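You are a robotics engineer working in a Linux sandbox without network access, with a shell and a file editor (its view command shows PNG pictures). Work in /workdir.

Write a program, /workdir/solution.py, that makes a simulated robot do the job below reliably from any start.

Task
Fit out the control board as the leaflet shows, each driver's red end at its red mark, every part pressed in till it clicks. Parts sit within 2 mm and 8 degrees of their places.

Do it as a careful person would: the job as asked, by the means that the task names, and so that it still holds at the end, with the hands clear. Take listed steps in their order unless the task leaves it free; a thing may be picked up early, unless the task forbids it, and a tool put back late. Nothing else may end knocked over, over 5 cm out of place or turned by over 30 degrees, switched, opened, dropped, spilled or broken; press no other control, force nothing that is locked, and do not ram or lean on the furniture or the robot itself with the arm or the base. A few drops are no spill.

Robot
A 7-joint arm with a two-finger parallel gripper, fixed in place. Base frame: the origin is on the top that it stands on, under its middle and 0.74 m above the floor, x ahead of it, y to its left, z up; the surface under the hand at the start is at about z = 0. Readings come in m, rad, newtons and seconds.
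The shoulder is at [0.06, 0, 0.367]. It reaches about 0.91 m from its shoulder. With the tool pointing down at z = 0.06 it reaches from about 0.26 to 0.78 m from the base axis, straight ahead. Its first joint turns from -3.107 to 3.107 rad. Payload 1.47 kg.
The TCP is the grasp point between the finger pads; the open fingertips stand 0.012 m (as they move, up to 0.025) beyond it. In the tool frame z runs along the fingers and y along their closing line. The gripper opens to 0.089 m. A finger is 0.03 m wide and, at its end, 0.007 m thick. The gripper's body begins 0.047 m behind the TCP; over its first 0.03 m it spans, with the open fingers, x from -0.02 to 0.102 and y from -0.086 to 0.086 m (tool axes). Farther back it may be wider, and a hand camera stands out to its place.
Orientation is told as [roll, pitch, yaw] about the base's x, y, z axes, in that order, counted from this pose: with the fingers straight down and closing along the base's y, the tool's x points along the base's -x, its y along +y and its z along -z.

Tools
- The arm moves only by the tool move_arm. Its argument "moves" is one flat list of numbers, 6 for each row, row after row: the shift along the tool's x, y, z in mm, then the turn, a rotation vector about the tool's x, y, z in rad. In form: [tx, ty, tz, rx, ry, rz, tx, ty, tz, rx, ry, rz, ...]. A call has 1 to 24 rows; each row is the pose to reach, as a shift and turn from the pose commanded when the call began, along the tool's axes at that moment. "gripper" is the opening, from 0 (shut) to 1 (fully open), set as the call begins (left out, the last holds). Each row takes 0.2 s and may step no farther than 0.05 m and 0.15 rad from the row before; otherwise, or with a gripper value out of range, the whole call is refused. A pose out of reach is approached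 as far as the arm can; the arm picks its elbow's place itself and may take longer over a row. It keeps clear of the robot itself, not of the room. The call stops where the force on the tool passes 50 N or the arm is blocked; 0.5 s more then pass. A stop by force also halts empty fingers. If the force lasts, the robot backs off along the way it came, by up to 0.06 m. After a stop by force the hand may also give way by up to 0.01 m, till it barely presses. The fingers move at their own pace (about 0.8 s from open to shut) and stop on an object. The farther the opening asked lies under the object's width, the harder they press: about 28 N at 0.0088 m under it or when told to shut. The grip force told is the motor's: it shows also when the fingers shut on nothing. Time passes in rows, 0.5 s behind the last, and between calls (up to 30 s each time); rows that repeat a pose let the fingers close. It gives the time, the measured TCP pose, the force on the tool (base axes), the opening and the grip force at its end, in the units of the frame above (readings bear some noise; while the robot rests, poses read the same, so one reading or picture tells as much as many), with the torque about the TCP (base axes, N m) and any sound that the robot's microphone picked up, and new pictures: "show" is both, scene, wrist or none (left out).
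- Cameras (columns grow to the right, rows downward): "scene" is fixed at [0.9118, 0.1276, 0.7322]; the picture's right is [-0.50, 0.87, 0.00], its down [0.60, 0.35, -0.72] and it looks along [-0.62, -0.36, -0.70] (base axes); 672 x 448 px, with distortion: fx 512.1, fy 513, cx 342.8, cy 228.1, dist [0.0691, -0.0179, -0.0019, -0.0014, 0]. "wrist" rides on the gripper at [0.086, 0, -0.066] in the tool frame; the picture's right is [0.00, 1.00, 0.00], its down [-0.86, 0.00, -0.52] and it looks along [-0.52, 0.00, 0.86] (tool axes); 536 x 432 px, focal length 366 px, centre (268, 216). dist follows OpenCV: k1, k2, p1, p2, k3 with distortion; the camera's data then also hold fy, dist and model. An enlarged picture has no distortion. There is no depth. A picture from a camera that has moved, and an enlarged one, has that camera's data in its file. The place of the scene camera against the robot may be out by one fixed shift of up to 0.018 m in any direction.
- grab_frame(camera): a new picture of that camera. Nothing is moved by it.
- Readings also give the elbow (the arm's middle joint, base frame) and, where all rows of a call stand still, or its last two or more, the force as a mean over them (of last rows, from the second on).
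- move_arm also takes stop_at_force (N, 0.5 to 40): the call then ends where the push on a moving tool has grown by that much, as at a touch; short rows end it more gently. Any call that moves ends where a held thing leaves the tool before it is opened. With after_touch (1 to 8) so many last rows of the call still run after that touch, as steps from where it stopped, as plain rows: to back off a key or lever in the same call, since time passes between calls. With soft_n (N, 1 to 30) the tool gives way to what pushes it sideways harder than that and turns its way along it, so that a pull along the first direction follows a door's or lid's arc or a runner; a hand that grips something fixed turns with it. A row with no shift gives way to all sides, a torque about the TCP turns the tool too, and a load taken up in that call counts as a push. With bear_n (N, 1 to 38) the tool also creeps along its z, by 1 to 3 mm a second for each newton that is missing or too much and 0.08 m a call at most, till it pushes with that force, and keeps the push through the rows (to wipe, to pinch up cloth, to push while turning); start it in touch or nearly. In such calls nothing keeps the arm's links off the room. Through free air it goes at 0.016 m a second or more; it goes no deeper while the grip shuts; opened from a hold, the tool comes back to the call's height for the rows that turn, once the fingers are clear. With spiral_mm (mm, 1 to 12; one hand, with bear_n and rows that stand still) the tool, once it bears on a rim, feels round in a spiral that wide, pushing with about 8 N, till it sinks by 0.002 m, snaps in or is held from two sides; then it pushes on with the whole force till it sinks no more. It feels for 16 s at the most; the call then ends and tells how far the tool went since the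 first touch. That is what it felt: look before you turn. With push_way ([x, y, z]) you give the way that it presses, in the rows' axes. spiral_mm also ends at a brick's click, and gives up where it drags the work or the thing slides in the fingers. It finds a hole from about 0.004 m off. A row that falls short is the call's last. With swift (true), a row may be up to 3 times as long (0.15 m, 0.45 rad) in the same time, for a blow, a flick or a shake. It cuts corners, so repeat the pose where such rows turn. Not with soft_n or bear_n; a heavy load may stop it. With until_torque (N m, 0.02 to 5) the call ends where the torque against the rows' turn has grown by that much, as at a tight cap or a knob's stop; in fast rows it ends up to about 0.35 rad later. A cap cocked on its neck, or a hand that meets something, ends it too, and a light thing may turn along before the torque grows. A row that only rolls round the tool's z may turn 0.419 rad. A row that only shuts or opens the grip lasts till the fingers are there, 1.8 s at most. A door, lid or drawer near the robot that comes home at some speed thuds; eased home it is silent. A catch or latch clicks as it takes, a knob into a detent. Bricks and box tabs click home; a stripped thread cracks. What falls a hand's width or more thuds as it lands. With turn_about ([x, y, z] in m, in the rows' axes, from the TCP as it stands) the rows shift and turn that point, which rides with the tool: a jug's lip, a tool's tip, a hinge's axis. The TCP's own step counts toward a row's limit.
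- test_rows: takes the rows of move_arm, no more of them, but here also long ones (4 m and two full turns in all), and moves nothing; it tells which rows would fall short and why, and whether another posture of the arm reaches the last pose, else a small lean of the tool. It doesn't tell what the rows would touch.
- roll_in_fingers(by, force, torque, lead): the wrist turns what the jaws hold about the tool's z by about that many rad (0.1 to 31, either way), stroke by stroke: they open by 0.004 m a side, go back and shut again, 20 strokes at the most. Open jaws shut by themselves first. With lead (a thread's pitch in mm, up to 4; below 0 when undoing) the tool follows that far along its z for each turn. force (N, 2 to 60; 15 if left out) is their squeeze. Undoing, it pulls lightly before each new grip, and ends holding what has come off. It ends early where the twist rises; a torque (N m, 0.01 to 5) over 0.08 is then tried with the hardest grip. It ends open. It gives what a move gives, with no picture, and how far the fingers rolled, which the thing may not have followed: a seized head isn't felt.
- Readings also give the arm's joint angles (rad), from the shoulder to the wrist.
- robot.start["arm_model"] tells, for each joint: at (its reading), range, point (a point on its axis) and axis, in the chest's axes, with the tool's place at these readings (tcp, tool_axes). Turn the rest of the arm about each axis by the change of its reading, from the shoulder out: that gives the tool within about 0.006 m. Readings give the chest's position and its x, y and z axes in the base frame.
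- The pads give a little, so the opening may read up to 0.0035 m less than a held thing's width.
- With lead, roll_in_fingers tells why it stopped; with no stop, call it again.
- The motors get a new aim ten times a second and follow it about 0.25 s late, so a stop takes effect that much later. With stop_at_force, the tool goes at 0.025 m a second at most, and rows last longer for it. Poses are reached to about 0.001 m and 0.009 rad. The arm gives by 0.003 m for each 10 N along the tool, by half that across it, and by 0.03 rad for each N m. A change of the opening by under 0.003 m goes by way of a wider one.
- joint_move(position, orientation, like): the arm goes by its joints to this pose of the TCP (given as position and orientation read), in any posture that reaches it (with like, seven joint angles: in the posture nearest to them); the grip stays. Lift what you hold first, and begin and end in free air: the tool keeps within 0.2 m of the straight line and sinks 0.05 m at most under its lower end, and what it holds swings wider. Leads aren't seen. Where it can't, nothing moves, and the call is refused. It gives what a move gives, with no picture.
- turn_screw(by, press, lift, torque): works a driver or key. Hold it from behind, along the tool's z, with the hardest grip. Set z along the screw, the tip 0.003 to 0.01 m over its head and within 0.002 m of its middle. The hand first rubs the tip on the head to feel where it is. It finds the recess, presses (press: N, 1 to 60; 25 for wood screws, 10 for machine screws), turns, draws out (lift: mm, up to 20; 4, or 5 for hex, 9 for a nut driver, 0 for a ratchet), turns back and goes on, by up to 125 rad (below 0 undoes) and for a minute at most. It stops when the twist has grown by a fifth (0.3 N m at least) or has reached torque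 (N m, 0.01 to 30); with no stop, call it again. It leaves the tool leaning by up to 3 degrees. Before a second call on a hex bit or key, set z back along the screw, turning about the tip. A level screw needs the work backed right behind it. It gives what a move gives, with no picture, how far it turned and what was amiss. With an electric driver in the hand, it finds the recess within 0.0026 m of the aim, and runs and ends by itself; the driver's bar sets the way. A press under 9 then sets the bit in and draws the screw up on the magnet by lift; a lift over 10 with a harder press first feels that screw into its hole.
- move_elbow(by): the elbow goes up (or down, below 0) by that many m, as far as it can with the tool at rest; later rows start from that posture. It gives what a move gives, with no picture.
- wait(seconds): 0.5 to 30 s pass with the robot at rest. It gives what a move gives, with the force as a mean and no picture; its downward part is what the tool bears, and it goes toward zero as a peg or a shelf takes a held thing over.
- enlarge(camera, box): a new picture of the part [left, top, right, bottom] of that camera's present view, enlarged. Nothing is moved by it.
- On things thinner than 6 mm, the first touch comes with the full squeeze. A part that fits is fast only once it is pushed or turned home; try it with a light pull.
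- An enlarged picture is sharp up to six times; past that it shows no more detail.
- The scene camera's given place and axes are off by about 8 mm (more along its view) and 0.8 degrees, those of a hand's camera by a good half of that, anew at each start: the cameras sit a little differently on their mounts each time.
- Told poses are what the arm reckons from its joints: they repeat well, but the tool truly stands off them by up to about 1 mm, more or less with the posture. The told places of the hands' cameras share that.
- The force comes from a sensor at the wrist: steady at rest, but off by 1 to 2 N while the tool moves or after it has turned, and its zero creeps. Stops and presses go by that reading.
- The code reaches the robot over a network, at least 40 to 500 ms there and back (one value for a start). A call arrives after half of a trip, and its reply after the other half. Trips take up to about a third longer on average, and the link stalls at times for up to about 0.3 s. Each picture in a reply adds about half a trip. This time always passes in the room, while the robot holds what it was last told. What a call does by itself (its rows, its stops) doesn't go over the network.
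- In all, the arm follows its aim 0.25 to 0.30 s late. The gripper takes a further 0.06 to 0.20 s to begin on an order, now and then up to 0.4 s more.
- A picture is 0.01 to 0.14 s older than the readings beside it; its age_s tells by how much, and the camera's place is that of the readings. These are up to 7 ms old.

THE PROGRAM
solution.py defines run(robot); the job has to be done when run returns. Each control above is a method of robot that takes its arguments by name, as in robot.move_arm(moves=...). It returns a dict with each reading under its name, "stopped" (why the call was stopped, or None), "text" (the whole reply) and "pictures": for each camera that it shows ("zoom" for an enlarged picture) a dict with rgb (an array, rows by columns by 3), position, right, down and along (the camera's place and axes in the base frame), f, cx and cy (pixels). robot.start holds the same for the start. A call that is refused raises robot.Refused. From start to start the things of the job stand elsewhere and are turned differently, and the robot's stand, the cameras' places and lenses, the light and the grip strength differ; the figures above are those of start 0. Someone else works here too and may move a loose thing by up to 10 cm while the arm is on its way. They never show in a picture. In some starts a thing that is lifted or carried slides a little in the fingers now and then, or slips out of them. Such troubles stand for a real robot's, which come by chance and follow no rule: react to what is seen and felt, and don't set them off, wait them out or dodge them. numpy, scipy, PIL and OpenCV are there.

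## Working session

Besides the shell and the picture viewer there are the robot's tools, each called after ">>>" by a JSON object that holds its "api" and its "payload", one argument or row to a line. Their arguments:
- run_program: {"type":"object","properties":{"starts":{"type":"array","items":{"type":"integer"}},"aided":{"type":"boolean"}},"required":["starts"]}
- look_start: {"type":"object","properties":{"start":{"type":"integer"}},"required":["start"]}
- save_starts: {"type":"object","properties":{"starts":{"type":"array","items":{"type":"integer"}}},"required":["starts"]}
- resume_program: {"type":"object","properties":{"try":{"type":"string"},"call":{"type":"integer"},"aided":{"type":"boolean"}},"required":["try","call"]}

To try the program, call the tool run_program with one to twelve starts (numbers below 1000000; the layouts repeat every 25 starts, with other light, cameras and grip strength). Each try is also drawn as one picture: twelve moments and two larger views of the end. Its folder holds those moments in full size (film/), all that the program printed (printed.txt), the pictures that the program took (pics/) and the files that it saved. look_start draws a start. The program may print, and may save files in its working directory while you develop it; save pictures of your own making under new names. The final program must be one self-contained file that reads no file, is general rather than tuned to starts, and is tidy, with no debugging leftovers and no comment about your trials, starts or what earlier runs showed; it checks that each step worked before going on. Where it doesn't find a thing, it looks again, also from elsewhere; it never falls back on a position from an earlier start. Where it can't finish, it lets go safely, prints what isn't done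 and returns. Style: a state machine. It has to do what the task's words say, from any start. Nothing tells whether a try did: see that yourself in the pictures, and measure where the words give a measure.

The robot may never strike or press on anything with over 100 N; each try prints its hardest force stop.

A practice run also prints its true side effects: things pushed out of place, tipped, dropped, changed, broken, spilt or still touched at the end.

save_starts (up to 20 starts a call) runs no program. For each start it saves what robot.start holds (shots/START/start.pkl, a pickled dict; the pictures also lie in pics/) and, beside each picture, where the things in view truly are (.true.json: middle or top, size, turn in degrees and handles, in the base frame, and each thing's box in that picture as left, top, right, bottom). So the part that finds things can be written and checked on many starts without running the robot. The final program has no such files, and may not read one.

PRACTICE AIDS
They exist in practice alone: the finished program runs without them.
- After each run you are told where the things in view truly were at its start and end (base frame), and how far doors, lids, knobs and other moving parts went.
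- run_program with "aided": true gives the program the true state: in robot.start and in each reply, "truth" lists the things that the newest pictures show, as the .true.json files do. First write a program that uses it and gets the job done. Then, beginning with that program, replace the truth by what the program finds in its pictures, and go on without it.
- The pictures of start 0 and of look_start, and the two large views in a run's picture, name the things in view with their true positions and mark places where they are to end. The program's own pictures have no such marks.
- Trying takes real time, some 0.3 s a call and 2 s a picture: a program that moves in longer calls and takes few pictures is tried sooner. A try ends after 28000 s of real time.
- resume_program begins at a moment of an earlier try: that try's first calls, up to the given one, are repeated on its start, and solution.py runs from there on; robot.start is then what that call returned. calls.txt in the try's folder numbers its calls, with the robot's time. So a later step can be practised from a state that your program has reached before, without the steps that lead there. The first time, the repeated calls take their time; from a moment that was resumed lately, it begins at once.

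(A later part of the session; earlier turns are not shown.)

```bash
cd /workdir; cat src/60_sight.py
```

```text
# ----------------------------------------------------------------------------
# Looking: finding the board, the leaflet, the racks and the parts.
# ----------------------------------------------------------------------------

# Colours that parts are spotted by, and the colours on the board that may pass for them.
FAMILIES, LOOKALIKES = ([[MATERIALS.index(m) for m in names.split()] for names in group] for group in (
    ("blue", "gold yellow orange", "red", "green", "purple"), ("blue teal", "yellow red", "red", "green", "blue")))
SURE = 0.72   # the quality of a match that needs no second thought
CLOSE_VIEWS = [(170, 0, 0.0), (170, -15, 0.3), (170, 20, 0.5), (230, 0, 0.6), (230, -20, 0.8), (230, 31, 1.0),
               (230, 50, 1.2), (320, -20, 1.6), (320, 0, 1.6), (320, 45, 1.8)]   # distance, pitch in degrees, cost
WIDE_VIEWS = [(330, 15, 0.0), (330, 0, 0.2), (330, 31, 0.3), (400, -15, 0.8)]


def viewpoint(target, distance, pitch, azimuth):
    """The pose of the tool in which its camera looks straight at a point."""
    R = turn(EZ * azimuth) @ turn(EY * pitch * DEG) @ FINGERS_DOWN
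    return pose(R, target - R @ apply(CAMERA, (0, 0, distance)))


def over(thing, point, margin=0.0):
    """Whether a point lies above or in a thing that stands level."""
    local, shape = apply(inverse(thing.T), point)[..., :2], thing.kind.shape
    return ((local > shape.low[:2] - margin) & (local < shape.high[:2] + margin)).all(-1)


def paint(mask, view, thing, boxes):
    for corners in apply(thing.T, thing.kind.shape.corners[boxes]):
        if ((corners - view.eye) @ view.T[:3, 2]).min() > 20:
            cv2.fillConvexPoly(mask, cv2.convexHull(view.project(corners).round().astype(np.int32)), 1)


class Sight:
    def __init__(self, world):
        self.world, self.arm = world, world.arm
        self.lens = View(self.arm.robot.start["pictures"]["wrist"])
        self.correction, self.gains = np.eye(4), None   # of the camera's place and of its colours

    # Pictures

    def view_of(self, picture, *without):
        gains = TABLE_COLOUR * 255 / np.median(picture["rgb"], axis=(0, 1)) if self.gains is None else self.gains
        view = View(picture, self.correction, gains)
        self.arm.tool = view.tool   # the camera's place is told more steadily than the tool's
        view.hiding = self.world.things(*without) + [Thing(hand(round(self.arm.opening - 1.5)), view.tool)]
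        held = self.world.held
        if held and held not in without:
            view.hiding.append(Thing(held.kind, view.tool @ held.grip))
        return view

    def snap(self):
        """A whole picture. Only the hand, the stand and the leaflet count as hiding things."""
        world = self.world
        small = [t for t in world.things() if t not in (world.stand, world.leaflet)]
        return self.view_of(self.arm.robot.grab_frame(camera="wrist")["pictures"]["wrist"], *small)

    def zoom(self, point, size, *without):
        """An enlarged picture of what lies round a point, size mm across."""
        lens = self.lens
        lens.T = self.arm.tool @ CAMERA @ self.correction
        whole = np.array([lens.width, lens.height])
        extent = whole * np.clip(size * lens.scale_at(point) / lens.height, 1 / 6, 1)
        corner = np.clip(lens.project(point) - extent / 2, 0, whole - extent)
        reply = self.arm.robot.enlarge(camera="wrist", box=[round(x) for x in (*corner, *(corner + extent))])
        return self.view_of(reply["pictures"]["zoom"], *without)

    def close_up(self, part, T):
        return self.zoom(apply(T, part.kind.shape.middle), 2 * part.kind.shape.radius + 8, part)

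    def refit(self, part, T, view=None, twist=0.02):
        """Fit a part closely, near a pose that it should have."""
        view = view or self.close_up(part, T)
        prior = stiffness(2.0, twist, view.tool[:3, :3])
        rough = fit_edges(part.kind.shape, T, [view], stiffness(1.0, twist, view.tool[:3, :3]), (2.0, 1.2))[0]
        return Match(part.kind, rough, view, prior, (0.8, 0.5, 0.35, 0.3), limit=900)

    def measure_grip(self):
        """Find how the held part sits between the fingers. Tells whether it was made out."""
        part = self.world.held
        view = self.close_up(part, self.arm.tool @ part.grip)
        T, twist = view.tool @ part.grip, (0.02, 0.06, 0.02)
        match = self.refit(part, T, view, twist)
        if not match.followed or np.linalg.norm(match.T[:3, 3] - T[:3, 3]) > 1.5:
            wider = self.zoom(apply(T, part.kind.shape.middle), 2 * part.kind.shape.radius + 24, part)
            turns = [turn(view.tool[:3, 1] * angle * DEG) @ T[:3, :3] for angle in range(-90, 91, 10)]
            found = recognise(part.kind, wider, apply(T, part.kind.shape.middle), turns)
            if found.merit > Match(part.kind, match.T, wider, match.weight, (0.4,)).merit + 10:
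                match = self.refit(part, found.T, None, twist)
        if match.followed:
            part.grip = inverse(view.tool) @ match.T
        return match.followed

    def board_from_here(self, socket):
        """The board's pose as the camera has it from where it is now."""
        board = self.world.board
        T, centre, prior = board.T, apply(board.T, socket.seat[:3, 3]), stiffness(1.5, 0.008)
        views = [self.zoom(centre, size, board) for size in (95, 42)]
        T = fit_edges(BOARD.shape, T, views[:1], prior, (2.5, 1.5, 0.8), limit=1500)[0]
        T, _, support = fit_edges(BOARD.shape, T, views, prior, (0.6, 0.4, 0.3), board.T, 3000)
        return T if support > 0.45 else board.T

    # Where to look from

    def rate_viewpoints(self, poses):
        """Postures for the poses, and what it costs to go there."""
        obstacles = self.world.obstacles(floor=self.world.unknown)
        joints, cost = self.world.postures(poses, obstacles)
        cost += 0.08 * np.abs(joints - self.arm.joints).sum(1)
        return joints, np.where(self.world.hand().clearance(poses, obstacles, 15.0) > 12, cost, np.inf)

    def look_at(self, point, views=CLOSE_VIEWS, azimuth=None, shun=(), without=()):
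        """Point the camera at a point, from the wanted side or at least not from a shunned one."""
        options = list(itertools.product(views, np.arange(16) * math.pi / 8))
        poses = np.array([viewpoint(point, distance, pitch, a) for (distance, pitch, _), a in options])
        joints, cost = self.rate_viewpoints(poses)
        targets, hiders = point + 9 * np.array([EX, -EX, EY, -EY, -0.5 * EZ]), self.world.things(*without)
        for k in np.flatnonzero(np.isfinite(cost)):
            eye, ((_, _, extra), a) = apply(poses[k], CAMERA[:3, 3]), options[k]
            cost[k] += extra + 4 * np.mean(first_hit(hiders, eye, targets - eye) < 0.97)
            cost[k] += 0 if azimuth is None else 2 * abs(wrap(a - azimuth))
            cost[k] += sum(3 * max(1 - np.linalg.norm(unit(eye - point) - unit(other - point)) / 0.7, 0) for other in shun)
        return any(np.isfinite(cost[k]) and self.world.travel(poses[k], joints[k]) for k in np.argsort(cost)[:8])

    # The fixed things

    def find_board(self):
        start = self.arm.robot.start["pictures"]["scene"]
        scene = View(start, gains=TABLE_COLOUR.mean() * 255 / np.median(start["rgb"]))
        scene.hiding = [self.world.stand]
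        yaws, axis = np.arange(0, 180, 5) * DEG, self.arm.kinematics.points[0] * [1, 1, 0]
        guesses = [T[:3, 3] for _, T in find_footprints(BOARD, [scene], axis, 700, yaws, 4.0)[:2]]
        ahead = heading(self.arm.tool[:3, 3] - axis)
        guesses += [axis + turn(EZ * (ahead + a)) @ (380 * EX) for a in (0, 0.7, -0.7)]
        for guess in guesses:
            if not self.look_at(guess, [(450, 31, 0), (450, 15, 0.3)]):
                continue
            view = self.snap()
            score, T = find_footprints(BOARD, [view], guess, 360, yaws)[0]
            if score > 0.3:
                self.balance(view, T)
                view = self.zoom(T[:3, 3], 190)
                patch, prior = Patch(view, T[:3, 3], 125, 1.0), stiffness(4, (0.02, 0.02, 0.06))
                fits = [fit_edges(BOARD.shape, T @ pose(turn(EZ * a)), [view], prior, (5, 3, 2, 1)) for a in (0, math.pi)]
                T, _, support = max(fits, key=lambda fit: patch.compare(BOARD.shape, fit[0], BOARD.colours)[0])
                if support > 0.4:
                    self.world.board = Thing(BOARD, flat_pose(*view.on_level(view.project(T[:3, 3]), 0)[:2], heading(T[:3, 0])))
                    return True
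        return False

    def balance(self, view, board):
        """Set the colours by the bare table round the board."""
        points = np.array([(x, y, 0) for x in range(-200, 201, 8) for y in range(-160, 161, 8)
                           if abs(x) > 115 or abs(y) > 70], float)
        points = apply(board, points)
        colours = view.sample(view.project(points[view.sees(points)])[None], 1.5)[0] / view.gains
        brightness = colours.sum(1)
        tint = np.median(colours / brightness[:, None], axis=0)
        self.gains = TABLE_COLOUR / (tint * np.percentile(brightness, 70))

    def find_leaflet(self):
        world, views = self.world, []
        board = world.board.T
        yaws = heading(board[:3, 0]) + np.arange(-40, 41, 2) * DEG
        for x in (0, -140, 140, -280, 280):
            if not self.look_at(apply(board, (x, 150, 0)), [(520, 20, 0), (520, 0, 0.2), (460, 31, 0.4)],
                                azimuth=heading(-board[:3, 1])):
                continue
            views.append(self.snap())
            score, T = find_footprints(LEAFLET, views, apply(board, (0, 180, 0)), 480, yaws, 4.0)[0]
            prior = stiffness((10, 10, 0.5), (0.003, 0.003, 0.05))
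            T, weight, _ = fit_edges(LEAFLET.shape, centred_leaflet(T @ LEAFLET_LEAN, views), views, prior, (10, 6, 4, 3))
            if score > 0.45 and np.linalg.inv(weight)[:2, :2].trace() < 9:
                world.leaflet, world.unknown = Thing(LEAFLET, T), LOW
                return True
        return False

    def calibrate(self):
        """Look at the board from all round, and work out where it is and how the camera sits."""
        board, sightings = self.world.board, []
        guess = board.T

        def misfit(x):
            correction, T = nudged(np.eye(4), x[:6]), nudged(guess, x[6:])
            return np.concatenate([root @ difference(told @ correction @ seen, T) for told, seen, root in sightings]
                                  + [x[:3] / 4, x[3:6] / 0.012, [T[2, 3] / 0.5], T[2, :2] / 0.002])

        for distance, pitch, azimuth in ((250, 20, 0), (220, 0, 1.5), (220, -15, 0), (220, 0, -1.5), (220, 38, 3.14),
                                         (220, -10, 2.4)):
            if not self.look_at(board.middle, [(distance, pitch, 0), (distance + 60, 15, 1)],
                                heading(-guess[:3, 1]) + azimuth, without=[board]):
                continue
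            view = self.zoom(board.middle, 170, board)
            T = Patch(view, board.middle, 160, 1.0).slide(BOARD.shape, board.T, BOARD.colours)[1]
            T, weight, support = fit_edges(BOARD.shape, T, [view], stiffness(5, 0.02), (3, 2, 1.5, 1, 0.7, 0.5), limit=900)
            if support > 0.62:
                spread = np.linalg.inv(weight) + np.linalg.inv(stiffness(0.3, 0.001))
                sightings.append((view.told, inverse(view.T) @ T, np.linalg.cholesky(np.linalg.inv(spread)).T))
                x = least_squares(misfit, np.zeros(12), x_scale=[1, 1, 1, 0.01, 0.01, 0.01] * 2, loss="soft_l1", f_scale=3).x
                self.correction, board.T = nudged(np.eye(4), x[:6]), nudged(guess, x[6:])
        return len(sightings) >= 3

    # The loose things

    def survey(self, distance, finished, first=None):
        """Look over the work area, always where most is still unseen, till all is seen or it is finished."""
        world = self.world
        (x0, y0), (x1, y1) = WORK_AREA
        cells, targets = (apply(world.board.T, [(x, y, 8) for x in np.arange(x0 + rim, x1 - rim + 1, step)
                                                for y in np.arange(y0 + rim, y1 - rim + 1, step)])
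                          for rim, step in ((0, 25), (75, 100)))
        cells = cells[Solid.joined([t.kind.solid.at(t.T) for t in (world.stand, world.leaflet)]).distances(cells).min(1) > 0]
        poses = np.array([viewpoint(target, distance, pitch, a) for target in targets for pitch in (-10, 20, 45)
                          for a in (np.arange(6) + distance / 100) * math.pi / 3])
        joints, cost = self.rate_viewpoints(poses)
        poses, joints, cost = (x[np.isfinite(cost)] for x in (poses, joints, cost))
        covers = np.array([self.coverage(T, cells) for T in poses])
        worth = np.ones(len(cells)) if first is None else 1 + 30 / (1 + (np.linalg.norm(cells - first, axis=1) / 100) ** 4)
        while not finished():
            gain = covers @ worth
            best = np.argmax(gain / (2 + cost + 0.1 * np.abs(joints - self.arm.joints).sum(1)))
            if gain[best] < 3:
                return
            if world.travel(poses[best], joints[best]):
                self.scan()
                worth[covers[best]] = 0
            covers[best] = False

    def coverage(self, tool, cells):
        """The cells that a picture from this pose shows well."""
        lens, world = self.lens, self.world
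        lens.T, lens.hiding = tool @ CAMERA, [world.stand, world.leaflet, Thing(hand(round(self.arm.opening)), tool)]
        offsets = cells - lens.eye
        ranges = np.linalg.norm(offsets, axis=1)
        return lens.sees(cells, 25) & (ranges < 520) & (-offsets[:, 2] > 0.55 * ranges)

    def scan(self, focus=None):
        """Bring what is known of the things in view up to date. Those near the focus are looked at anew.
        Gives the parts that were recognised."""
        world, view = self.world, self.snap()
        self.update_racks(view)
        hsv = to_hsv(view.image(0.8))
        vivid = hsv[..., 1] * hsv[..., 2] > 0.06
        colours = [vivid & (np.max([likeness(hsv, m) for m in family], axis=0) > 0.5) for family in FAMILIES]
        for part in list(world.loose):
            if view.sees(part.middle + 14 * np.array([EX, -EX, EY, -EY]), 3).all():
                near = focus is not None and np.linalg.norm(part.middle - focus) < (70 if part.range > 260 else 12)
                if near or not self.still_there(view, colours, part):
                    world.loose.remove(part)
        world.strays = [s for s in world.strays if not view.sees(s.middle[None], 25)[0]]
        found, tried = [], np.zeros(hsv.shape[:2], bool)
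        while blob := self.next_blob(view, hsv, colours, tried):
            pixels, whole = blob
            tried[pixels[:, 1], pixels[:, 0]] = True
            (x, y), size, angle = cv2.minAreaRect(view.on_level(pixels, 12)[:, :2].astype(np.float32))
            local = apply(inverse(world.board.T), (x, y, 0))[:2]
            ours = max(size) < 70 and (local > WORK_AREA[0] - 40).all() and (local < WORK_AREA[1] + 40).all()
            shares = {m: likeness(hsv[pixels[:, 1], pixels[:, 0]], m).mean() for family in FAMILIES for m in family}
            kinds = [k for k in PART_KINDS if shares[k.colours[0]] > 0.25 or (len(k.colours) > 1 and shares[k.colours[1]] > 0.5)]
            part = self.identify(view, pixels.mean(0), kinds) if ours and whole else None
            if part:
                world.loose = [p for p in world.loose if np.linalg.norm(p.middle - part.middle) > 9] + [part]
                found.append(part)
            elif whole or not ours:
                stray = Kind("stray", [box("none", *np.add(size, 2), (0, min(max(size) + 5, 32)))], spacing=100.0)
                stray.kinds = kinds if ours else []
                world.strays.append(Thing(stray, flat_pose(x, y, angle * DEG)))
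        world.strays = [s for s in world.strays if all(np.linalg.norm(s.middle - p.middle) > 16 for p in world.loose)]
        return [p for p in found if p in world.loose]

    def still_there(self, view, colours, part):
        own, mask = part.kind.colours[0], np.zeros((view.height, view.width), np.uint8)
        paint(mask, view, part, part.kind.shape.material == own)
        pixels = np.argwhere(mask)[:, ::-1]
        if not len(pixels):
            return True
        others = first_hit(self.world.things(part), view.eye, view.on_level(pixels, part.middle[2]) - view.eye) > 0.97
        shown = np.any(colours, axis=0)[mask > 0]
        return others.mean() < 0.4 or shown[others].mean() > 0.35

    def next_blob(self, view, hsv, colours, tried):
        """The largest patch of a part's colour that no known thing accounts for: its pixels, and
        whether the picture shows all of it."""
        world, best, most = self.world, None, 22.0
        known, board = np.zeros((2, view.height, view.width), np.uint8)
        for part in world.loose + list(world.seated.values()):
            paint(known, view, part, np.s_[:])
        paint(board, view, world.board, [0])
        margin = np.ones((2 * round(2 + 900 / max(view.eye[2], 100)) + 1,) * 2, np.uint8)
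        for lookalikes, mask in zip(LOOKALIKES, colours):
            explained = known.copy()
            paint(explained, view, world.board, np.isin(BOARD.shape.material, lookalikes))
            explained = cv2.dilate(explained, margin) > 0
            explained |= (board > 0) & (likeness(hsv, MATERIALS.index("pcb")) > 0.3)
            mask = cv2.morphologyEx((mask & ~explained & ~tried).astype(np.uint8), cv2.MORPH_CLOSE, np.ones((3, 3), np.uint8))
            count, labels, stats, centres = cv2.connectedComponentsWithStats(mask)
            points = view.on_level(centres, 12)
            for k in np.flatnonzero(stats[1:, 4] > 14) + 1:
                area = stats[k, 4] / view.scale_at(points[k]) ** 2
                if area > most and np.linalg.norm(points[k] - view.eye) < 700 and view.sees(points[k][None])[0]:
                    pixels = np.argwhere((labels == k) & ~tried)[:, ::-1]
                    if len(pixels) > 14:
                        best, most = (pixels, view.shows(pixels, 3).all()), area
        return best

    def identify(self, wide, pixel, kinds):
        """The part that shows at a pixel of a whole picture, if it is of one of the kinds."""
        world = self.world
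        raised = any(over(t, wide.on_level(pixel, 20), 3) for t in world.racks + [world.board])
        middles = {k: wide.on_level(pixel, 30 if k is STICK else 20 if raised else 9) for k in kinds}
        if not kinds:
            return None
        view = self.zoom(wide.on_level(pixel, 15), 56, *world.strays, *world.racks)
        matches = [recognise(k, view, middles[k], [turn(EZ * yaw) @ T[:3, :3] for T, _ in k.rests
                                                   for yaw in np.arange(24) * 15 * DEG]) for k in kinds]
        best = max(matches, key=lambda m: m.merit)
        if best.quality < SURE:
            anyhow = Rotation.random(900, random_state=0).as_matrix()
            best = max(best, recognise(best.kind, view, middles[best.kind], anyhow), key=lambda m: m.merit)
        best = self.settle(best, view)
        fixed = Solid.joined([TABLE, BOARD.solid.at(world.board.T)]).with_berth(0)
        body = Solid.of(best.kind.shape.boxes[:1]).clearance(best.T[None], fixed)[0]
        if not best.good or body < -0.025 * np.linalg.norm(best.T[:3, 3] - view.eye):
            return None
        part = Thing(best.kind, best.T)
        part.match, part.range = best, np.linalg.norm(part.middle - view.eye)
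        return part

    def settle(self, match, view):
        """Set a match down on what bears it, if it lies as a part at rest does."""
        kind, middle = match.kind, apply(match.T, match.kind.shape.middle)
        rest = max((T for T, _ in kind.rests), key=lambda T: T[2, :3] @ match.T[2, :3])
        R = match.T[:3, :3] @ aligning(rest[2, :3], match.T[2, :3])
        T = pose(R, middle - R @ kind.shape.middle)
        racks = self.world.racks
        levels = [] if any(over(rack, middle, -3) for rack in racks) else [0.0]
        if any(over(rack, middle, 4) for rack in racks):
            levels += [RACK_TOP] + [RACK_TOP - kind.foot] * bool(rest[2, 2] > 0.99)
        ray, prior = middle - view.eye, stiffness((1.5, 1.5, 0.25), (0.004, 0.004, 0.1))
        drops = [drop for drop in kind.lowest(T) - np.array(levels) if abs(drop) < 3.5 + 0.025 * np.linalg.norm(ray)]
        if rest[2, :3] @ match.T[2, :3] < math.cos(9 * DEG) or not drops:
            return match
        level = max((Match(kind, shifted(T, -drop * ray / ray[2]), view, prior, (0.8, 0.5, 0.35)) for drop in drops),
                    key=lambda m: m.merit)
        return level if level.quality > match.quality - 0.05 and level.support > match.support - 0.12 else match

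    def update_racks(self, view):
        world = self.world
        top = np.array([(x, y, RACK_TOP) for x in range(-72, 73, 8) for y in (-13, 13)], float)
        for rack in list(world.racks):
            points = apply(rack.T, top)
            points = points[view.sees(points, 3)]
            if len(points) > 12 and view.likeness(points[None], "grey").mean() < 0.3:
                world.racks.remove(rack)
        centre = view.on_level(view.centre, RACK_TOP)
        reach = 3 * round(np.linalg.norm(centre - view.eye) * 0.36)
        for score, T in find_footprints(RACK, [view], centre, reach, np.arange(0, 180, 4) * DEG):
            same = [rack for rack in world.racks if over(rack, apply(T, top), 2).mean() > 0.2]
            if score < 0.36 or any(rack.score > score + 0.1 or rack.eye is view.T for rack in same):
                continue
            T, _, support = fit_edges(RACK.shape, T, [view], stiffness((5, 5, 0.3), (0.002, 0.002, 0.05)), (7, 4, 2.5, 1.5))
            if support > 0.3:
                rack = Thing(RACK, T)
                rack.score, rack.eye = score, view.T
                world.racks = [r for r in world.racks if r not in same] + [rack]
```

```bash
cd /workdir; cat src/70_plan.py
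```

```text
# ----------------------------------------------------------------------------
# Planning: how to hold a part, and where to set it down for a new hold.
# ----------------------------------------------------------------------------

SPARE = 7.0               # the fingers open this much wider than a part
LIFT, STANDOFF = 15.0, 35.0   # a part is raised straight up by the first, then taken away by the second
REGRASP = 2.0             # the cost of setting a part down on the way


class Grasps:
    """Many ways to hold a kind of part: the tool's poses in the part's frame, the openings, the costs.
    Grasps with the same orientation share a stance."""

    DEPTHS, SIDEWAYS = (0.35, 0.5, 0.62, 0.72, 0.8, 0.87, 1.05), (0, -5, 5, -9, 9, -13, 13)

    def __init__(self, kind):
        body, angles, rows = kind.solid.with_berth(0), np.arange(-24, 24) * 7.5 * DEG, []
        shares = np.linspace(-0.96, 0.96, 25)
        for (index, axis, cost), sign, k in itertools.product(kind.handles, (1, -1), range(len(angles))):
            half, closing, side = body.half[index], sign * np.eye(3)[axis], np.eye(3)[1 - axis]
            along = math.sin(angles[k]) * side - math.cos(angles[k]) * EZ
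            R, width = np.column_stack([np.cross(closing, along), closing, along]), 2 * half[axis]
            x, _, z = (((shares[:, None, None] * side + shares[:, None] * EZ) * half).reshape(-1, 3) @ R).T
            for share, sideways in itertools.product(self.DEPTHS, self.SIDEWAYS):
                depth = (2 * share - 1) * (np.abs(along) @ half)
                pinched = x[(np.abs(x - sideways) < 15) & (z < depth) & (z > depth - 36)]
                area = 4 * half[1 - axis] * half[2] * len(pinched) / len(x)
                if area > 18:
                    T = pose(R, body.middle[index] + R @ (sideways, 0, depth - fingertip(width)))
                    rows.append((T, width, cost + 40 / area + 0.04 * abs(pinched.mean() - sideways),
                                 4 * k + 2 * axis + (sign > 0)))
        self.poses, self.width, self.cost, self.stance = map(np.array, zip(*rows))
        fits = self.room(np.eye(4), body, np.ones(len(rows), bool), wider=2.4) > 1.0
        self.poses, self.width, self.cost, self.stance = (x[fits] for x in (self.poses, self.width, self.cost, self.stance))
        self.slack = np.zeros(len(self.poses))   # how far each may cut into the berths

    def plus(self, grasp, width):
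        """These grasps and, as the last, the one in which a part is being held."""
        more = copy.copy(self)
        more.poses = np.concatenate([self.poses, grasp[None]])
        more.width, more.cost = np.append(self.width, width), np.append(self.cost, 0)
        more.stance, more.slack = np.append(self.stance, self.stance.max() + 1), np.append(self.slack, 0.6)
        return more

    def room(self, T, obstacles, among, wider=0.0, sweep=0.0):
        """The room round the hand in each grasp of a part at T."""
        room, obstacles = np.full(len(self.poses), -1.0), obstacles.near(T[:3, 3], 270)
        for width in np.unique(self.width[among]):
            chosen = among & (self.width == width)
            room[chosen] = hand(width + wider, sweep).solid.clearance(T @ self.poses[chosen], obstacles)
        return room

    def crowding(self, T, obstacles, among):
        """What each grasp of a part at T costs for its slant and for want of room."""
        slant = np.arccos(np.clip(-self.poses[:, :3, 2] @ T[2, :3], -1, 1))
        room = self.room(T, obstacles, among & (slant < 76 * DEG), sweep=SPARE) + self.slack
        return np.where(room > 0, 0.8 * (1 - room / 3) ** 2 + 0.5 * slant ** 2, np.inf)


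@functools.lru_cache(maxsize=None)
def grasps_of(kind):
    return Grasps(kind)


class Place:
    """A pose that a part may have, and what each grasp costs there. A goal ends the plan."""

    def __init__(self, T, costs, toll=0.0, goal=False, checked=True):
        self.T, self.costs, self.toll, self.goal, self.checked = T, costs, toll, goal, checked


class Approach:
    """The way of the tool to a part: from far, by near, to the grasp."""

    def __init__(self, part_pose, grasp, away, joints):
        self.part_pose, self.grasp, self.away, self.joints = part_pose, grasp, away, joints

    def path(self, part_pose=None):
        tool = (self.part_pose if part_pose is None else part_pose) @ self.grasp
        return shifted(tool, LIFT * EZ + STANDOFF * self.away), shifted(tool, LIFT * EZ), tool


class Carry:
    """One carry of a part: the width at which it is held, the approaches for taking and for leaving it,
    and whether it ends in the socket."""

    def __init__(self, width, taking, leaving, final):
        self.width, self.taking, self.leaving, self.final = width, taking, leaving, final


class Planner:
    def __init__(self, world):
        self.world, self.failures = world, []   # poses of the tool in which something went wrong

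    def plan(self, part, socket, regrasp=REGRASP, width=None):
        """The next carry of a part toward its socket, or with no socket to a free spot; None if there is none.
        A part that is in the hand comes with the width at which it is held."""
        world, kind = self.world, part.kind
        grasps, obstacles = grasps_of(kind), world.obstacles(part)
        if width:
            grasps = grasps.plus(inverse(part.grip), width)
            start = Place(None, np.r_[np.full(len(grasps.cost) - 1, np.inf), 0])
        else:
            start = Place(part.T, self.rate(grasps, part.T, obstacles))
        places = [self.seat(grasps, T, obstacles) for T in world.seats(socket)] if socket else []
        direct = min(((start.costs + grasps.cost + p.costs).min() for p in places), default=np.inf)
        for widen in (False, True)[int(direct > start.costs.min() + regrasp + 2):]:
            if widen and np.isfinite(start.costs).any():
                places += self.stations(part, grasps, obstacles, regrasp, goal=not socket)
            while chain := self.cheapest(grasps, start, places):
                approaches = self.checked(kind, grasps, chain, obstacles)
                if approaches:
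                    return Carry(grasps.width[chain[0][1]], *approaches[:2], bool(socket) and len(chain) == 2)
        return None

    def covering(self, socket, part):
        """Another loose part that lies in the way into a socket, if there is one."""
        way = np.array([shifted(self.world.seats(socket)[0], z * EZ) for z in (socket.kind.foot, LIFT, 2 * LIFT, 0)])
        return next((other for other in self.world.loose if other is not part
                     and socket.kind.solid.clearance(way, other.kind.solid.at(other.T)).min() < 0), None)

    def neighbours(self, part, socket):
        """Other loose parts close to this one or to its socket, the nearest first."""
        places = [part.middle] + ([self.world.seats(socket)[0][:3, 3]] if socket else [])
        distances = {other: np.linalg.norm(other.middle - places, axis=1).min() for other in self.world.loose}
        return sorted((other for other in distances if other is not part and distances[other] < 45), key=distances.get)

    def checked(self, kind, grasps, chain, obstacles):
        """The approaches along a chain. If one is wanting, the costs are put right and None is given."""
        approaches = []
        for place, g in chain:
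            if not place.checked:
                place.costs, place.checked = self.rate(grasps, place.T, obstacles), True
                return None
            in_hand = place.T is None
            approaches.append(None if in_hand else self.approach(kind, place.T, grasps.poses[g], grasps.width[g], obstacles))
            if not in_hand and approaches[-1] is None:
                alike = np.linalg.norm(grasps.poses[:, :3, 3] - grasps.poses[g, :3, 3], axis=1) < 12
                place.costs[alike & (grasps.stance == grasps.stance[g])] = np.inf
                return None
        return approaches

    @staticmethod
    def cheapest(grasps, start, places):
        """The cheapest chain of up to three carries from the start to a goal, as (place, grasp) for each
        taking and leaving; None if there is none."""
        if not places:
            return None
        costs, tolls, goals = (np.array([getattr(p, name) for p in places]) for name in ("costs", "toll", "goal"))
        levels = [np.where(goals, tolls, np.inf)]   # the cost from each place on, with so many carries left
        for _ in range(2):
            holding = grasps.cost + (costs + levels[-1][:, None]).min(0)
            levels.append(tolls + np.where(goals, 0, (costs + holding).min(1)))
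        chain, here = [], start
        while not here.goal:
            total = costs + levels.pop()[:, None] + here.costs + grasps.cost
            k, g = np.unravel_index(total.argmin(), total.shape)
            if not np.isfinite(total[k, g]):
                return None
            chain += [(here, g), (places[k], g)]
            here = places[k]
        return chain

    def rate(self, grasps, T, obstacles, among=True):
        costs = grasps.crowding(T, obstacles, among)
        for tool in self.failures:
            if np.linalg.norm(tool[:3, 3] - T[:3, 3]) < 60:
                likeness_of_turn = np.einsum("nij,ij->n", grasps.poses[:, :3, :3], T[:3, :3].T @ tool[:3, :3])
                costs += 1.2 * (likeness_of_turn > 1 + 2 * math.cos(20 * DEG))
        return self.with_reach(grasps, [T], costs, obstacles)[0]

    def with_reach(self, grasps, poses, costs, obstacles):
        """The costs of the grasps at each of the poses, with the awkwardness of the arm added."""
        order = np.argsort(costs)[:np.isfinite(costs).sum()]
        stances, first = np.unique(grasps.stance[order], return_index=True)
        awkward = np.full((len(poses), grasps.stance.max() + 1), np.inf)
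        if len(stances):
            tools = np.concatenate([T @ grasps.poses[order[first]] for T in poses])
            awkward[:, stances] = self.world.postures(tools, obstacles)[1].reshape(len(poses), -1)
        return costs + awkward[:, grasps.stance]

    def seat(self, grasps, T, obstacles):
        """The socket as a goal. Upright grasps are liked, and those that leave the camera a view of it."""
        lean = np.arccos(np.clip(-grasps.poses[:, 2, 2], -1, 1))
        rays = unit((T @ grasps.poses @ CAMERA)[:, :3, 3] - T[:3, 3])
        sightlines = T[:3, 3] + 4 * EZ + np.array([18, 28, 38])[:, None, None] * rays
        hidden = obstacles.near(T[:3, 3], 60).distances(sightlines).min((0, 2)) < 0
        costs = self.rate(grasps, T, obstacles, lean < 50 * DEG) + 2 * (lean / (20 * DEG)) ** 2 + 0.5 * hidden
        return Place(T, costs, goal=True)

    def stations(self, part, grasps, obstacles, toll, goal):
        """Where the part could be set down: on free spots of the table, or flat over a rack's corner."""
        spots, places = self.free_spots(part), []
        groups = [([flat_pose(*spot[:2], yaw) @ rest for spot in spots for yaw in np.arange(8) * math.pi / 4],
                   TABLE, 0.1 / steady) for rest, steady in part.kind.rests if steady > 7 * DEG]
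        if part.kind.perch is not None and self.world.racks and not goal:
            corners = [rack.T @ flat_pose(x * RACK.shape.high[0], y * RACK.shape.high[1], math.atan2(y, x), RACK_TOP)
                       for rack in self.world.racks for x in (-1, 1) for y in (-1, 1)]
            support = Solid.joined([TABLE, RACK.solid.at(self.world.racks[0].T)])
            groups.append(([T @ part.kind.perch for T in corners], support, 0.2))
        for poses, support, risk in groups:
            rough = self.with_reach(grasps, poses, grasps.crowding(poses[0], support, True) + 0.1, obstacles)
            places += [Place(T, costs, toll + risk, goal, False) for T, costs in zip(poses, rough)]
        others = self.world.obstacles(part, *self.world.racks)
        return [p for p in places if np.isfinite(p.costs).any() and others.distances(p.T[:3, 3] + 30 * EZ).min() > 25]

    def openness(self, spots, part):
        """How well spots on the table suit a part: by the room round them, and by being within easy reach."""
        world = self.world
        room = Solid.joined([t.kind.solid.at(t.T) for t in world.things(part)]).distances(spots + 10 * EZ).min(-1)
        radius = np.linalg.norm((spots - world.arm.kinematics.points[0])[..., :2], axis=-1)
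        local = apply(inverse(world.board.T), spots)[..., :2]
        outside = np.linalg.norm(local - np.clip(local, *(WORK_AREA + [[60], [-60]])), axis=-1)
        return np.minimum(room, 110) - 0.4 * np.maximum(np.abs(radius - 460) - 60, 0) - outside

    def free_spots(self, part):
        """Two open spots on the table, well apart."""
        board, ((x0, y0), (x1, y1)) = self.world.board, WORK_AREA
        spots = apply(board.T, [(x, y, 0) for x in range(x0, x1, 15) for y in range(y0, y1, 15)])
        merit = self.openness(spots, part) - 0.03 * np.linalg.norm(spots - board.middle, axis=1)
        first = spots[merit.argmax()]
        return first, spots[np.where(np.linalg.norm(spots - first, axis=1) > 170, merit, -np.inf).argmax()]

    def approach(self, kind, T, grasp, width, obstacles):
        """A free way to and from a grasp: straight from above, or else along the fingers."""
        world, tool, empty = self.world, T @ grasp, hand(width, SPARE).solid
        laden = Solid.joined([empty, kind.solid.at(inverse(grasp))])
        (joints,), (awkward,) = world.postures(tool[None], obstacles)
        rising = np.array([shifted(tool, share * LIFT * EZ) for share in (0.25, 0.5, 0.75)])
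        if not np.isfinite(awkward) or empty.clearance(rising, obstacles).min() <= 0:
            return None
        for away in (EZ, -tool[:3, 2], unit(-tool[:3, 2] * [1, 1, 0.3])):
            leaving = np.array([shifted(tool, LIFT * EZ + share * STANDOFF * away) for share in np.linspace(0, 1, 6)])
            postures, awkward = world.arm.kinematics.inverse(leaving, near=joints)
            room = laden.clearance(leaving, obstacles, 8.0)
            if np.isfinite(awkward).all() and room.min() > 0 and room[-1] > 6 and world.arm_clearance(postures, obstacles).min() > 3:
                return Approach(T, grasp, away, postures[-1])
        return None

    def strokes(self, part):
        """Pushes that take a part toward open ground, the best first: (direction, length, gain)."""
        others, body = self.world.obstacles(part), part.kind.solid.with_berth(0)
        lengths, found = np.arange(0, 131, 10.0), []
        for angle in np.arange(24) * 15 * DEG:
            way = turn(EZ * angle) @ EX
            room = body.clearance(np.array([shifted(part.T, 2 * EZ + s * way) for s in lengths]), others)
            free = np.minimum.accumulate(room) > min(room[0], 1.0) - 0.4
            merit = self.openness(part.middle * [1, 1, 0] + lengths[:, None] * way, part)
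            gain = np.where(free & (lengths > 15), merit - merit[0] - 0.05 * lengths, -np.inf)
            if np.isfinite(gain).any():
                found.append((way, lengths[gain.argmax()], gain.max()))
        return sorted(found, key=lambda stroke: -stroke[2])

    def rake(self, part):
        """A push of the shut fingers against a part that cannot be grasped where it lies: the tool's poses
        above the start, at the start and at the end, and the posture for the first. None if there is none."""
        world, shut = self.world, hand(0)
        others, every = (world.obstacles(*without).near(part.middle, 400) for without in ([part], []))
        corners = shut.shape.corners.reshape(-1, 3)
        foot = part.middle * [1, 1, 0] + EZ * (max(part.kind.lowest(part.T), 0) + 1.2)
        starts, costs = [], []   # for a push along x
        for roll, pitch, side in itertools.product((0, -15, 15, -25, 25, -33, 33, -42, 42), (0, -12, 12, -25, 25), (-1, 1)):
            R = turn(EX * pitch * DEG) @ turn(EY * roll * DEG) @ turn(EZ * side * math.pi / 2) @ FINGERS_DOWN
            points = corners @ R.T
            low = points[points[:, 2] < points[:, 2].min() + 3]
            edge = np.array([low[:, 0].max(), (low[:, 1].min() + low[:, 1].max()) / 2, low[:, 2].min()])
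            for aside, back in itertools.product((0, -5, 5, -10, 10), (9, 12, 15, 18, 22, 28, 36)):
                starts.append(pose(R, np.array([-back, aside, 0]) - edge))
                costs.append(abs(roll) / 40 + abs(pitch) / 12 + abs(aside) / (4 if pitch else 8) + back / 30)
        for way, length, _ in self.strokes(part):
            poses, cost = flat_pose(*foot[:2], heading(way), foot[2]) @ np.array(starts), np.array(costs)
            for tool in self.failures:
                cost[np.linalg.norm(poses[:, :3, 3] - tool[:3, 3], axis=1) < 8] = np.inf
            stroke = (length + 8) * way
            for shift in [z * EZ for z in (0, 10, 25, 50)] + [share * stroke for share in np.linspace(0.1, 1, 10)]:
                poses, cost = poses[np.isfinite(cost)], cost[np.isfinite(cost)]
                obstacles = others if shift @ way > 0 else every
                cost[shut.solid.clearance(pose(position=shift) @ poses, obstacles) < 0.3] = np.inf
            best = np.argsort(cost)[:np.isfinite(cost).sum()]
            best = best[np.unique(poses[best, :3, :3].round(3), axis=0, return_index=True)[1]]
            if len(best):
                paths = np.stack([pose(position=shift) @ poses[best] for shift in (50 * EZ, 0 * EZ, stroke)], 1)
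                joints, awkward = world.postures(paths.reshape(-1, 4, 4), others)
                total = cost[best] + awkward.reshape(-1, 3).max(1)
                if np.isfinite(total).any():
                    return paths[total.argmin()], joints[3 * total.argmin()]
        return None
```

```bash
cd /workdir; cat src/30_vision.py
```

```text
# ----------------------------------------------------------------------------
# Vision: pictures, and fitting the shapes to them.
# ----------------------------------------------------------------------------


def ramp(x, width):
    return np.clip(0.5 + x / width, 0, 1)


def likeness(hsv, material):
    """How much pixels look like a material (an index, or an array of them), from 0 to 1."""
    hue, spread, s0, s1, v0, v1 = np.moveaxis(LOOK_TABLE[material], -1, 0)
    h, s, v = np.moveaxis(hsv, -1, 0)
    return (ramp(spread - np.abs((h - hue + 180) % 360 - 180), 8) * ramp(np.minimum(s - s0, s1 - s), 0.12)
            * ramp(v - v0, 0.06) * ramp(v1 - v, 0.12) * ramp(GREENEST[material] - s * np.cos((h - 120) * DEG), 0.06))


def to_hsv(image):
    return cv2.cvtColor(np.maximum(image, 1e-3), cv2.COLOR_RGB2HSV)


def first_hit(things, eye, rays):
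    """How far, in its own lengths, each ray goes before it meets one of the things."""
    depth, directions = np.full(len(rays), np.inf), unit(rays)
    for thing in things:
        shape, offset = thing.kind.shape, thing.middle - eye
        near = np.flatnonzero(offset @ offset - np.maximum(directions @ offset, 0) ** 2 < shape.radius ** 2)
        if len(near):
            hits = shape.cast(apply(inverse(thing.T), eye), rays[near] @ thing.T[:3, :3])[0]
            depth[near] = np.minimum(depth[near], hits)
    return depth


class View:
    """A picture with the pose of its camera (x right, y down, z ahead)."""

    def __init__(self, picture, correction=None, gains=1.0):
        self.rgb, self.gains = picture["rgb"], gains
        self.height, self.width = self.rgb.shape[:2]
        u, _, vt = np.linalg.svd(np.column_stack([picture[k] for k in ("right", "down", "along")]))
        self.told = pose(u @ vt, 1000 * np.asarray(picture["position"]))
        self.T = self.told if correction is None else self.told @ correction
        self.f, self.centre = picture["f"], np.array([picture["cx"], picture["cy"]]) - 0.5
        self.tool = self.told @ inverse(CAMERA)
        self.hiding = []   # known things that may hide others
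        self.blurred = {}

    @property
    def eye(self):
        return self.T[:3, 3]

    def image(self, blur=0.7):
        if blur not in self.blurred:
            self.blurred[blur] = cv2.GaussianBlur(self.rgb * np.float32(self.gains / 255), (0, 0), blur)
        return self.blurred[blur]

    def sample(self, uv, blur=0.7):
        uv = uv.astype(np.float32)
        return cv2.remap(self.image(blur), uv[..., 0], uv[..., 1], cv2.INTER_LINEAR, borderMode=cv2.BORDER_REPLICATE)

    def likeness(self, points, material):
        """How much the picture looks like a material at a grid of points."""
        return likeness(to_hsv(self.sample(self.project(points), 1.0)), MATERIALS.index(material))

    def project(self, points):
        local = (points - self.eye) @ self.T[:3, :3]
        return self.centre + self.f * local[..., :2] / np.maximum(local[..., 2:], 1.0)

    def rays(self, uv):
        xy = (uv - self.centre) / self.f
        return np.concatenate([xy, np.ones_like(xy[..., :1])], -1) @ self.T[:3, :3].T

    def on_level(self, uv, z):
        rays = self.rays(np.asarray(uv, float))
        return self.eye + rays * ((z - self.eye[2]) / np.minimum(rays[..., 2:], -1e-3))

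    def shows(self, uv, margin=0):
        return ((uv >= margin) & (uv <= [self.width - 1 - margin, self.height - 1 - margin])).all(-1)

    def scale_at(self, point):
        """Pixels to the mm."""
        return self.f / max((point - self.eye) @ self.T[:3, 2], 1.0)

    def hidden_from(self, rays):
        """How far along each ray a known thing begins to hide the rest."""
        return first_hit(self.hiding, self.eye, rays)

    def sees(self, points, margin=0):
        """Which of the points are in the picture and not behind a known thing."""
        seen = self.shows(self.project(points), margin)
        seen[seen] = self.hidden_from(points[seen] - self.eye) > 1
        return seen


class Edges:
    """The edge points of a shape that a view should show, and where the picture has them."""

    def __init__(self, shape, T, view, limit=500):
        self.view, self.shape = view, shape
        eye = apply(inverse(T), view.eye)
        sight = unit(eye - shape.edge)
        facing1, facing2 = (sight * shape.side1).sum(1) > 0, (sight * shape.side2).sum(1) > 0
        index = np.flatnonzero((facing1 | facing2) & view.shows(view.project(apply(T, shape.edge)), 4))
        if len(index) > 2 * limit:
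            index = index[np.linspace(0, len(index) - 1, 2 * limit).astype(int)]
        index = index[shape.cast(eye, shape.edge[index] - eye, 0.03)[0] > 1]
        index = index[view.hidden_from(apply(T, shape.edge[index]) - view.eye) > 0.994]
        points, outward = shape.edge[index], shape.side1[index] + shape.side2[index]
        across = unit(np.cross(shape.along[index], sight[index]))
        across *= np.where((across * outward).sum(1) < 0, -1, 1)[:, None]
        step = across * 1.5 / view.scale_at(T[:3, 3])
        faces = []
        for side in (-step, step):
            depth, hit, axis = shape.cast(eye, points + side - eye)
            faces.append(np.where(np.isfinite(depth), 3 * shape.material[hit] + axis, 0))
        keep = faces[0] != faces[1]
        crease = (facing1 & facing2)[index, None]
        self.rounding = (np.where(crease, unit(outward), across) - outward)[keep]
        self.index, self.across = index[keep], across[keep]
        self.inner, self.outer = faces[0][keep] // 3, faces[1][keep] // 3
        self.points = points[keep] + self.rounding * shape.bevel[shape.edge_box[self.index], None]

    def search(self, T, reach):
        """Look across each edge, up to reach mm to both sides, for the best step of colour."""
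        view, rows = self.view, np.arange(len(self.index))
        uv = view.project(apply(T, self.points))
        tangent = unit(view.project(apply(T, self.points + 0.1 * self.shape.along[self.index])) - uv)
        normal = tangent[:, ::-1] * [-1, 1]
        normal *= np.sign(((view.project(apply(T, self.points + 0.1 * self.across)) - uv) * normal).sum(1))[:, None]
        self.reach = max(reach * view.scale_at(T[:3, 3]), 1.5)
        pitch = 0.5 if self.reach < 7 else 1.0
        offsets = pitch * np.arange(-math.ceil(self.reach / pitch) - 5, math.ceil(self.reach / pitch) + 6)
        line = uv[:, None] + offsets[:, None] * normal[:, None]
        profile = sum(view.sample(line + k * tangent[:, None]) for k in (-1.5, 0, 1.5)) / 3
        slope = np.linalg.norm(profile[:, 2:] - profile[:, :-2], axis=2)[:, 3:-3] / (2 * pitch)
        hsv = to_hsv(profile)
        inside = likeness(hsv, self.inner[:, None]) - likeness(hsv, self.outer[:, None])
        agreement = np.clip(inside[:, :-10] - inside[:, 10:], -0.2, 1)
        peak = slope[:, 1:-1] * (slope[:, 1:-1] >= np.maximum(slope[:, 2:], slope[:, :-2]))
        offsets = offsets[5:-5]
        merit = np.sqrt(peak) * (0.3 + agreement) * np.exp(-(offsets / self.reach) ** 2)
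        best = merit.argmax(1)
        a, b, c = (slope[rows, best + k] for k in range(3))
        self.miss = offsets[best] + pitch * np.clip(0.5 * (a - c) / np.minimum(a - 2 * b + c, -1e-9), -0.5, 0.5)
        self.found, self.normal = uv + self.miss[:, None] * normal, normal
        self.strength = np.clip(peak[rows, best] / 0.012 - 0.4, 0, 1)
        self.weight = self.strength * (0.25 + 0.75 * np.maximum(agreement[rows, best], 0))
        self.weight *= np.where(self.inner == self.outer, 0.5, 1)

    def linearised(self, T):
        """Residuals in pixels, and their derivatives by a twist of the shape."""
        view, points = self.view, apply(T, self.points)
        local = (points - view.eye) @ view.T[:3, :3]
        xy = local[:, :2] / local[:, 2:]
        gradient = (np.c_[self.normal, -(self.normal * xy).sum(1)] * view.f / local[:, 2:]) @ view.T[:3, :3].T
        residual = ((view.centre + view.f * xy - self.found) * self.normal).sum(1)
        return residual, np.c_[gradient, np.cross(points - T[:3, 3], gradient)]


def stiffness(shift, twist, axes=None):
    """The weight matrix of a prior with these standard deviations (along the given axes)."""
    axes = np.kron(np.eye(2), np.eye(3) if axes is None else axes)
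    return axes @ np.diag(1 / np.r_[np.broadcast_to(shift, 3), np.broadcast_to(twist, 3)] ** 2) @ axes.T


def fit_edges(shape, T, views, prior, reaches, anchor=None, limit=500):
    """Move a shape till its edges lie on those in the views. Gives the pose, its weight matrix
    and the share of the edges that were found in place."""
    anchor = T if anchor is None else anchor
    weight, support = prior, 0.0
    for reach in reaches:
        sets = [e for e in (Edges(shape, T, view, limit) for view in views) if len(e.index) > 5]
        if not sets:
            break
        for edges in sets:
            edges.search(T, reach)
        residual, jacobian = (np.concatenate(x) for x in zip(*(e.linearised(T) for e in sets)))
        trust = np.concatenate([e.weight for e in sets])
        scale = np.concatenate([np.full(len(e.index), max(e.reach / 4, 0.5)) for e in sets])
        offset, step = difference(T, anchor), np.zeros(6)
        for widen in (3, 2, 1.5, 1, 1, 1):
            w = 0.1 * trust / ((widen * scale) ** 2 + (residual + jacobian @ step) ** 2)
            weight = (jacobian.T * w) @ jacobian + prior
            step = -np.linalg.solve(weight, (jacobian.T * w) @ residual + prior @ offset)
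        T = nudged(T, step)
        counts = np.concatenate([np.where(e.inner == e.outer, 0.3, 1) for e in sets])
        close = np.exp(-((residual + jacobian @ step) / np.maximum(2 * scale, 1.5)) ** 2)
        support = np.average(close * np.concatenate([e.strength for e in sets]), weights=counts)
    return T, weight, support


class Patch:
    """A square of a view about a point, resampled, for comparing areas of colour with a shape."""

    def __init__(self, view, middle, radius, cell):
        self.view, self.middle, self.cell = view, middle, cell
        self.pitch = cell * view.scale_at(middle)
        steps = np.arange(-round(radius / cell), round(radius / cell) + 1) * self.pitch
        self.uv = view.project(middle) + np.stack(np.meshgrid(steps, steps), -1)
        self.hsv = to_hsv(view.sample(self.uv, max(0.7, round(0.8 * self.pitch) / 2)))
        self.rays = view.rays(self.uv)
        self.hidden = view.hidden_from(self.rays.reshape(-1, 3)).reshape(self.uv.shape[:2])
        self.usable = view.shows(self.uv) & (self.hidden > (middle - view.eye) @ view.T[:3, 2])
        self.maps = {}

    def likeness(self, material):
        if material not in self.maps:
            self.maps[material] = likeness(self.hsv, material)
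        return self.maps[material]

    def draw(self, shape, T):
        """The materials that the shape would show: a window of the patch, and its labels."""
        cells = (self.view.project(apply(T, shape.corners.reshape(-1, 3))) - self.uv[0, 0]) / self.pitch
        x0, y0 = np.clip(np.floor(cells.min(0)), 0, len(self.uv) - 1).astype(int)
        x1, y1 = np.clip(np.ceil(cells.max(0)), 0, len(self.uv) - 1).astype(int) + 1
        window = np.s_[y0:y1, x0:x1]
        depth, hit, _ = shape.cast(apply(inverse(T), self.view.eye), self.rays[window].reshape(-1, 3) @ T[:3, :3])
        seen = np.isfinite(depth) & (depth < self.hidden[window].ravel())
        return window, np.where(seen, shape.material[hit], 0).reshape(y1 - y0, x1 - x0)

    def gain(self, material, colours):
        """What each cell speaks for showing this material rather than the background."""
        key = (material, colours)
        if key not in self.maps:
            claimed = np.max([self.likeness(c) for c in colours], axis=0)
            own = self.likeness(material)
            if COLOURED[material]:
                gain = own + claimed - 1
            elif MATERIALS[material] == "metal":
                gain = 0 * own
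            else:
                gain = 0.6 * own * (1 - claimed) - 0.3
            self.maps[key] = (gain * self.usable).astype(np.float32)
        return self.maps[key]

    def slide(self, shape, T, colours):
        """Slide the shape over the patch to where it suits best. Gives its merit and pose."""
        window, labels = self.draw(shape, T)
        total = sum(cv2.matchTemplate(self.gain(m, colours), (labels == m).astype(np.float32), cv2.TM_CCORR)
                    for m in set(shape.material))
        _, merit, _, (x, y) = cv2.minMaxLoc(total)
        shift = self.view.T[:3, :2] @ [x - window[1].start, y - window[0].start] * self.cell
        return merit * self.cell ** 2, shifted(T, shift)

    def compare(self, shape, T, colours):
        """The merit of a pose (mm^2), and how well the area of the shape's own colour is matched (0 to 1)."""
        window, labels = self.draw(shape, T)
        merit = sum(self.gain(m, colours)[window][labels == m].sum() for m in set(shape.material))
        own = ((labels == colours[0]) & self.usable[window]).astype(np.uint8)
        near = cv2.dilate(np.pad(own, 6), np.ones((13, 13), np.uint8)) > 0
        seen = np.pad(self.likeness(colours[0]) * self.usable, 6)
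        seen = seen[window[0].start:window[0].stop + 12, window[1].start:window[1].stop + 12]
        other = np.pad((labels != colours[0]) & (labels > 0), 6)
        common = (seen * np.pad(own, 6)).sum()
        return merit * self.cell ** 2, common / max(own.sum() + (seen * (near & ~other)).sum() - common, 1)


def find_footprints(kind, views, centre, reach, yaws, cell=3.0):
    """Places where the views, laid flat, show the footprint of a kind: (score, pose), the best first."""
    material, level, granted, rectangles = FOOTPRINTS[kind]
    steps = np.arange(-reach, reach + 1, cell)
    grid = np.stack([*np.meshgrid(steps + centre[0], steps + centre[1]), np.full((len(steps),) * 2, level)], -1)
    total, count = np.zeros((2, len(steps), len(steps)), np.float32)
    for view in views:
        seen = view.sees(view.on_level(view.project(grid), 0), 2)
        total += seen * view.likeness(grid, material)
        count += seen
    evidence = 2 * np.where(count > 0, total / np.maximum(count, 1), np.float32(granted)) - 1
    spans = [(weight, *box(material, x, y, 0)[1:3]) for weight, x, y in rectangles]
    size = round(max(np.linalg.norm(np.maximum(np.abs(lo), np.abs(hi))) for _, lo, hi in spans) / cell)
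    offsets = np.stack(np.meshgrid(*[np.arange(-size, size + 1) * cell] * 2), -1)
    scores = []
    for yaw in yaws:
        local = offsets @ turn(EZ * yaw)[:2, :2]
        template = sum(weight * ramp(np.minimum(local - lo[:2], hi[:2] - local).min(-1), cell) for weight, lo, hi in spans)
        template /= np.abs(template).sum()
        scores.append(cv2.filter2D(evidence, -1, template.astype(np.float32), borderType=cv2.BORDER_REPLICATE))
    best, which = np.max(scores, 0), np.argmax(scores, 0)
    peaks = np.argwhere(best >= cv2.dilate(best, np.ones((9, 9), np.uint8)))
    peaks = sorted(map(tuple, peaks), key=lambda p: -best[p])[:12]
    return [(best[p], flat_pose(*grid[p][:2], yaws[which[p]])) for p in peaks]


def centred_leaflet(T, views):
    """A pose of the leaflet's face, slid along its foot to where the views show most paper."""
    x, z = np.meshgrid(np.arange(-500, 501, 2.0), np.arange(6, 60, 4.0))
    grid = apply(T, np.stack([x, 0 * x, z], -1))
    evidence = sum(view.sees(grid, 2) * (view.likeness(grid, "paper") - 0.4) for view in views).sum(0)
    width = round(LEAFLET.shape.high[0])
    return shifted(T, T[:3, 0] * x[0, np.convolve(evidence, np.ones(width), "same").argmax()])


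def distinct(candidates, count, apart):
    """The best of these (merit, pose) whose orientations lie apart."""
    kept = []
    for merit, T in sorted(candidates, key=lambda c: -c[0]):
        if all(np.sum(T[:3, :3] * other[:3, :3]) < 1 + 2 * math.cos(apart) for _, other in kept):
            kept.append((merit, T))
            if len(kept) == count:
                break
    return kept


class Match:
    """A pose of a part that has been fitted to a view, and how well it suits."""

    def __init__(self, kind, T, view, prior, reaches, anchor=None, limit=500, patch=None):
        self.kind, self.view = kind, view
        self.T, self.weight, self.support = fit_edges(kind.shape, T, [view], prior, reaches, anchor, limit)
        patch = patch or Patch(view, apply(self.T, kind.shape.middle), kind.shape.radius + 3, 0.3)
        self.area, self.overlap = patch.compare(kind.shape, self.T, kind.colours)
        self.quality = self.overlap * (0.5 + 0.5 * self.support)
        self.merit = self.area + 150 * self.support
        self.good = self.quality > 0.5 and self.support > 0.6
        self.followed = self.good or self.support > 0.72   # enough for a part that was expected there


def recognise(kind, view, middle, orientations):
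    """The pose, near a point and near one of the orientations, in which a part suits the view best."""
    shape = kind.shape
    coarse, fine = (Patch(view, middle, shape.radius + 11, cell) for cell in (0.8, 0.35))
    tries = [coarse.slide(shape, pose(R, middle - R @ shape.middle), kind.colours) for R in orientations]
    prior = stiffness((1.5, 1.5, 5.0), 0.12, view.T[:3, :3])
    rough = [Match(kind, T, view, prior, (1.5, 0.8), limit=120, patch=fine) for _, T in distinct(tries, 12, 0.3)]

    def best_of(poses):
        return max((Match(kind, T, view, prior, (1.0, 0.6, 0.35), patch=fine) for T in poses), key=lambda m: m.merit)

    best = best_of(T for _, T in distinct([(m.merit, m.T) for m in rough], 4, 0.2))
    return best_of(best.T @ twin for twin in kind.twins)
```

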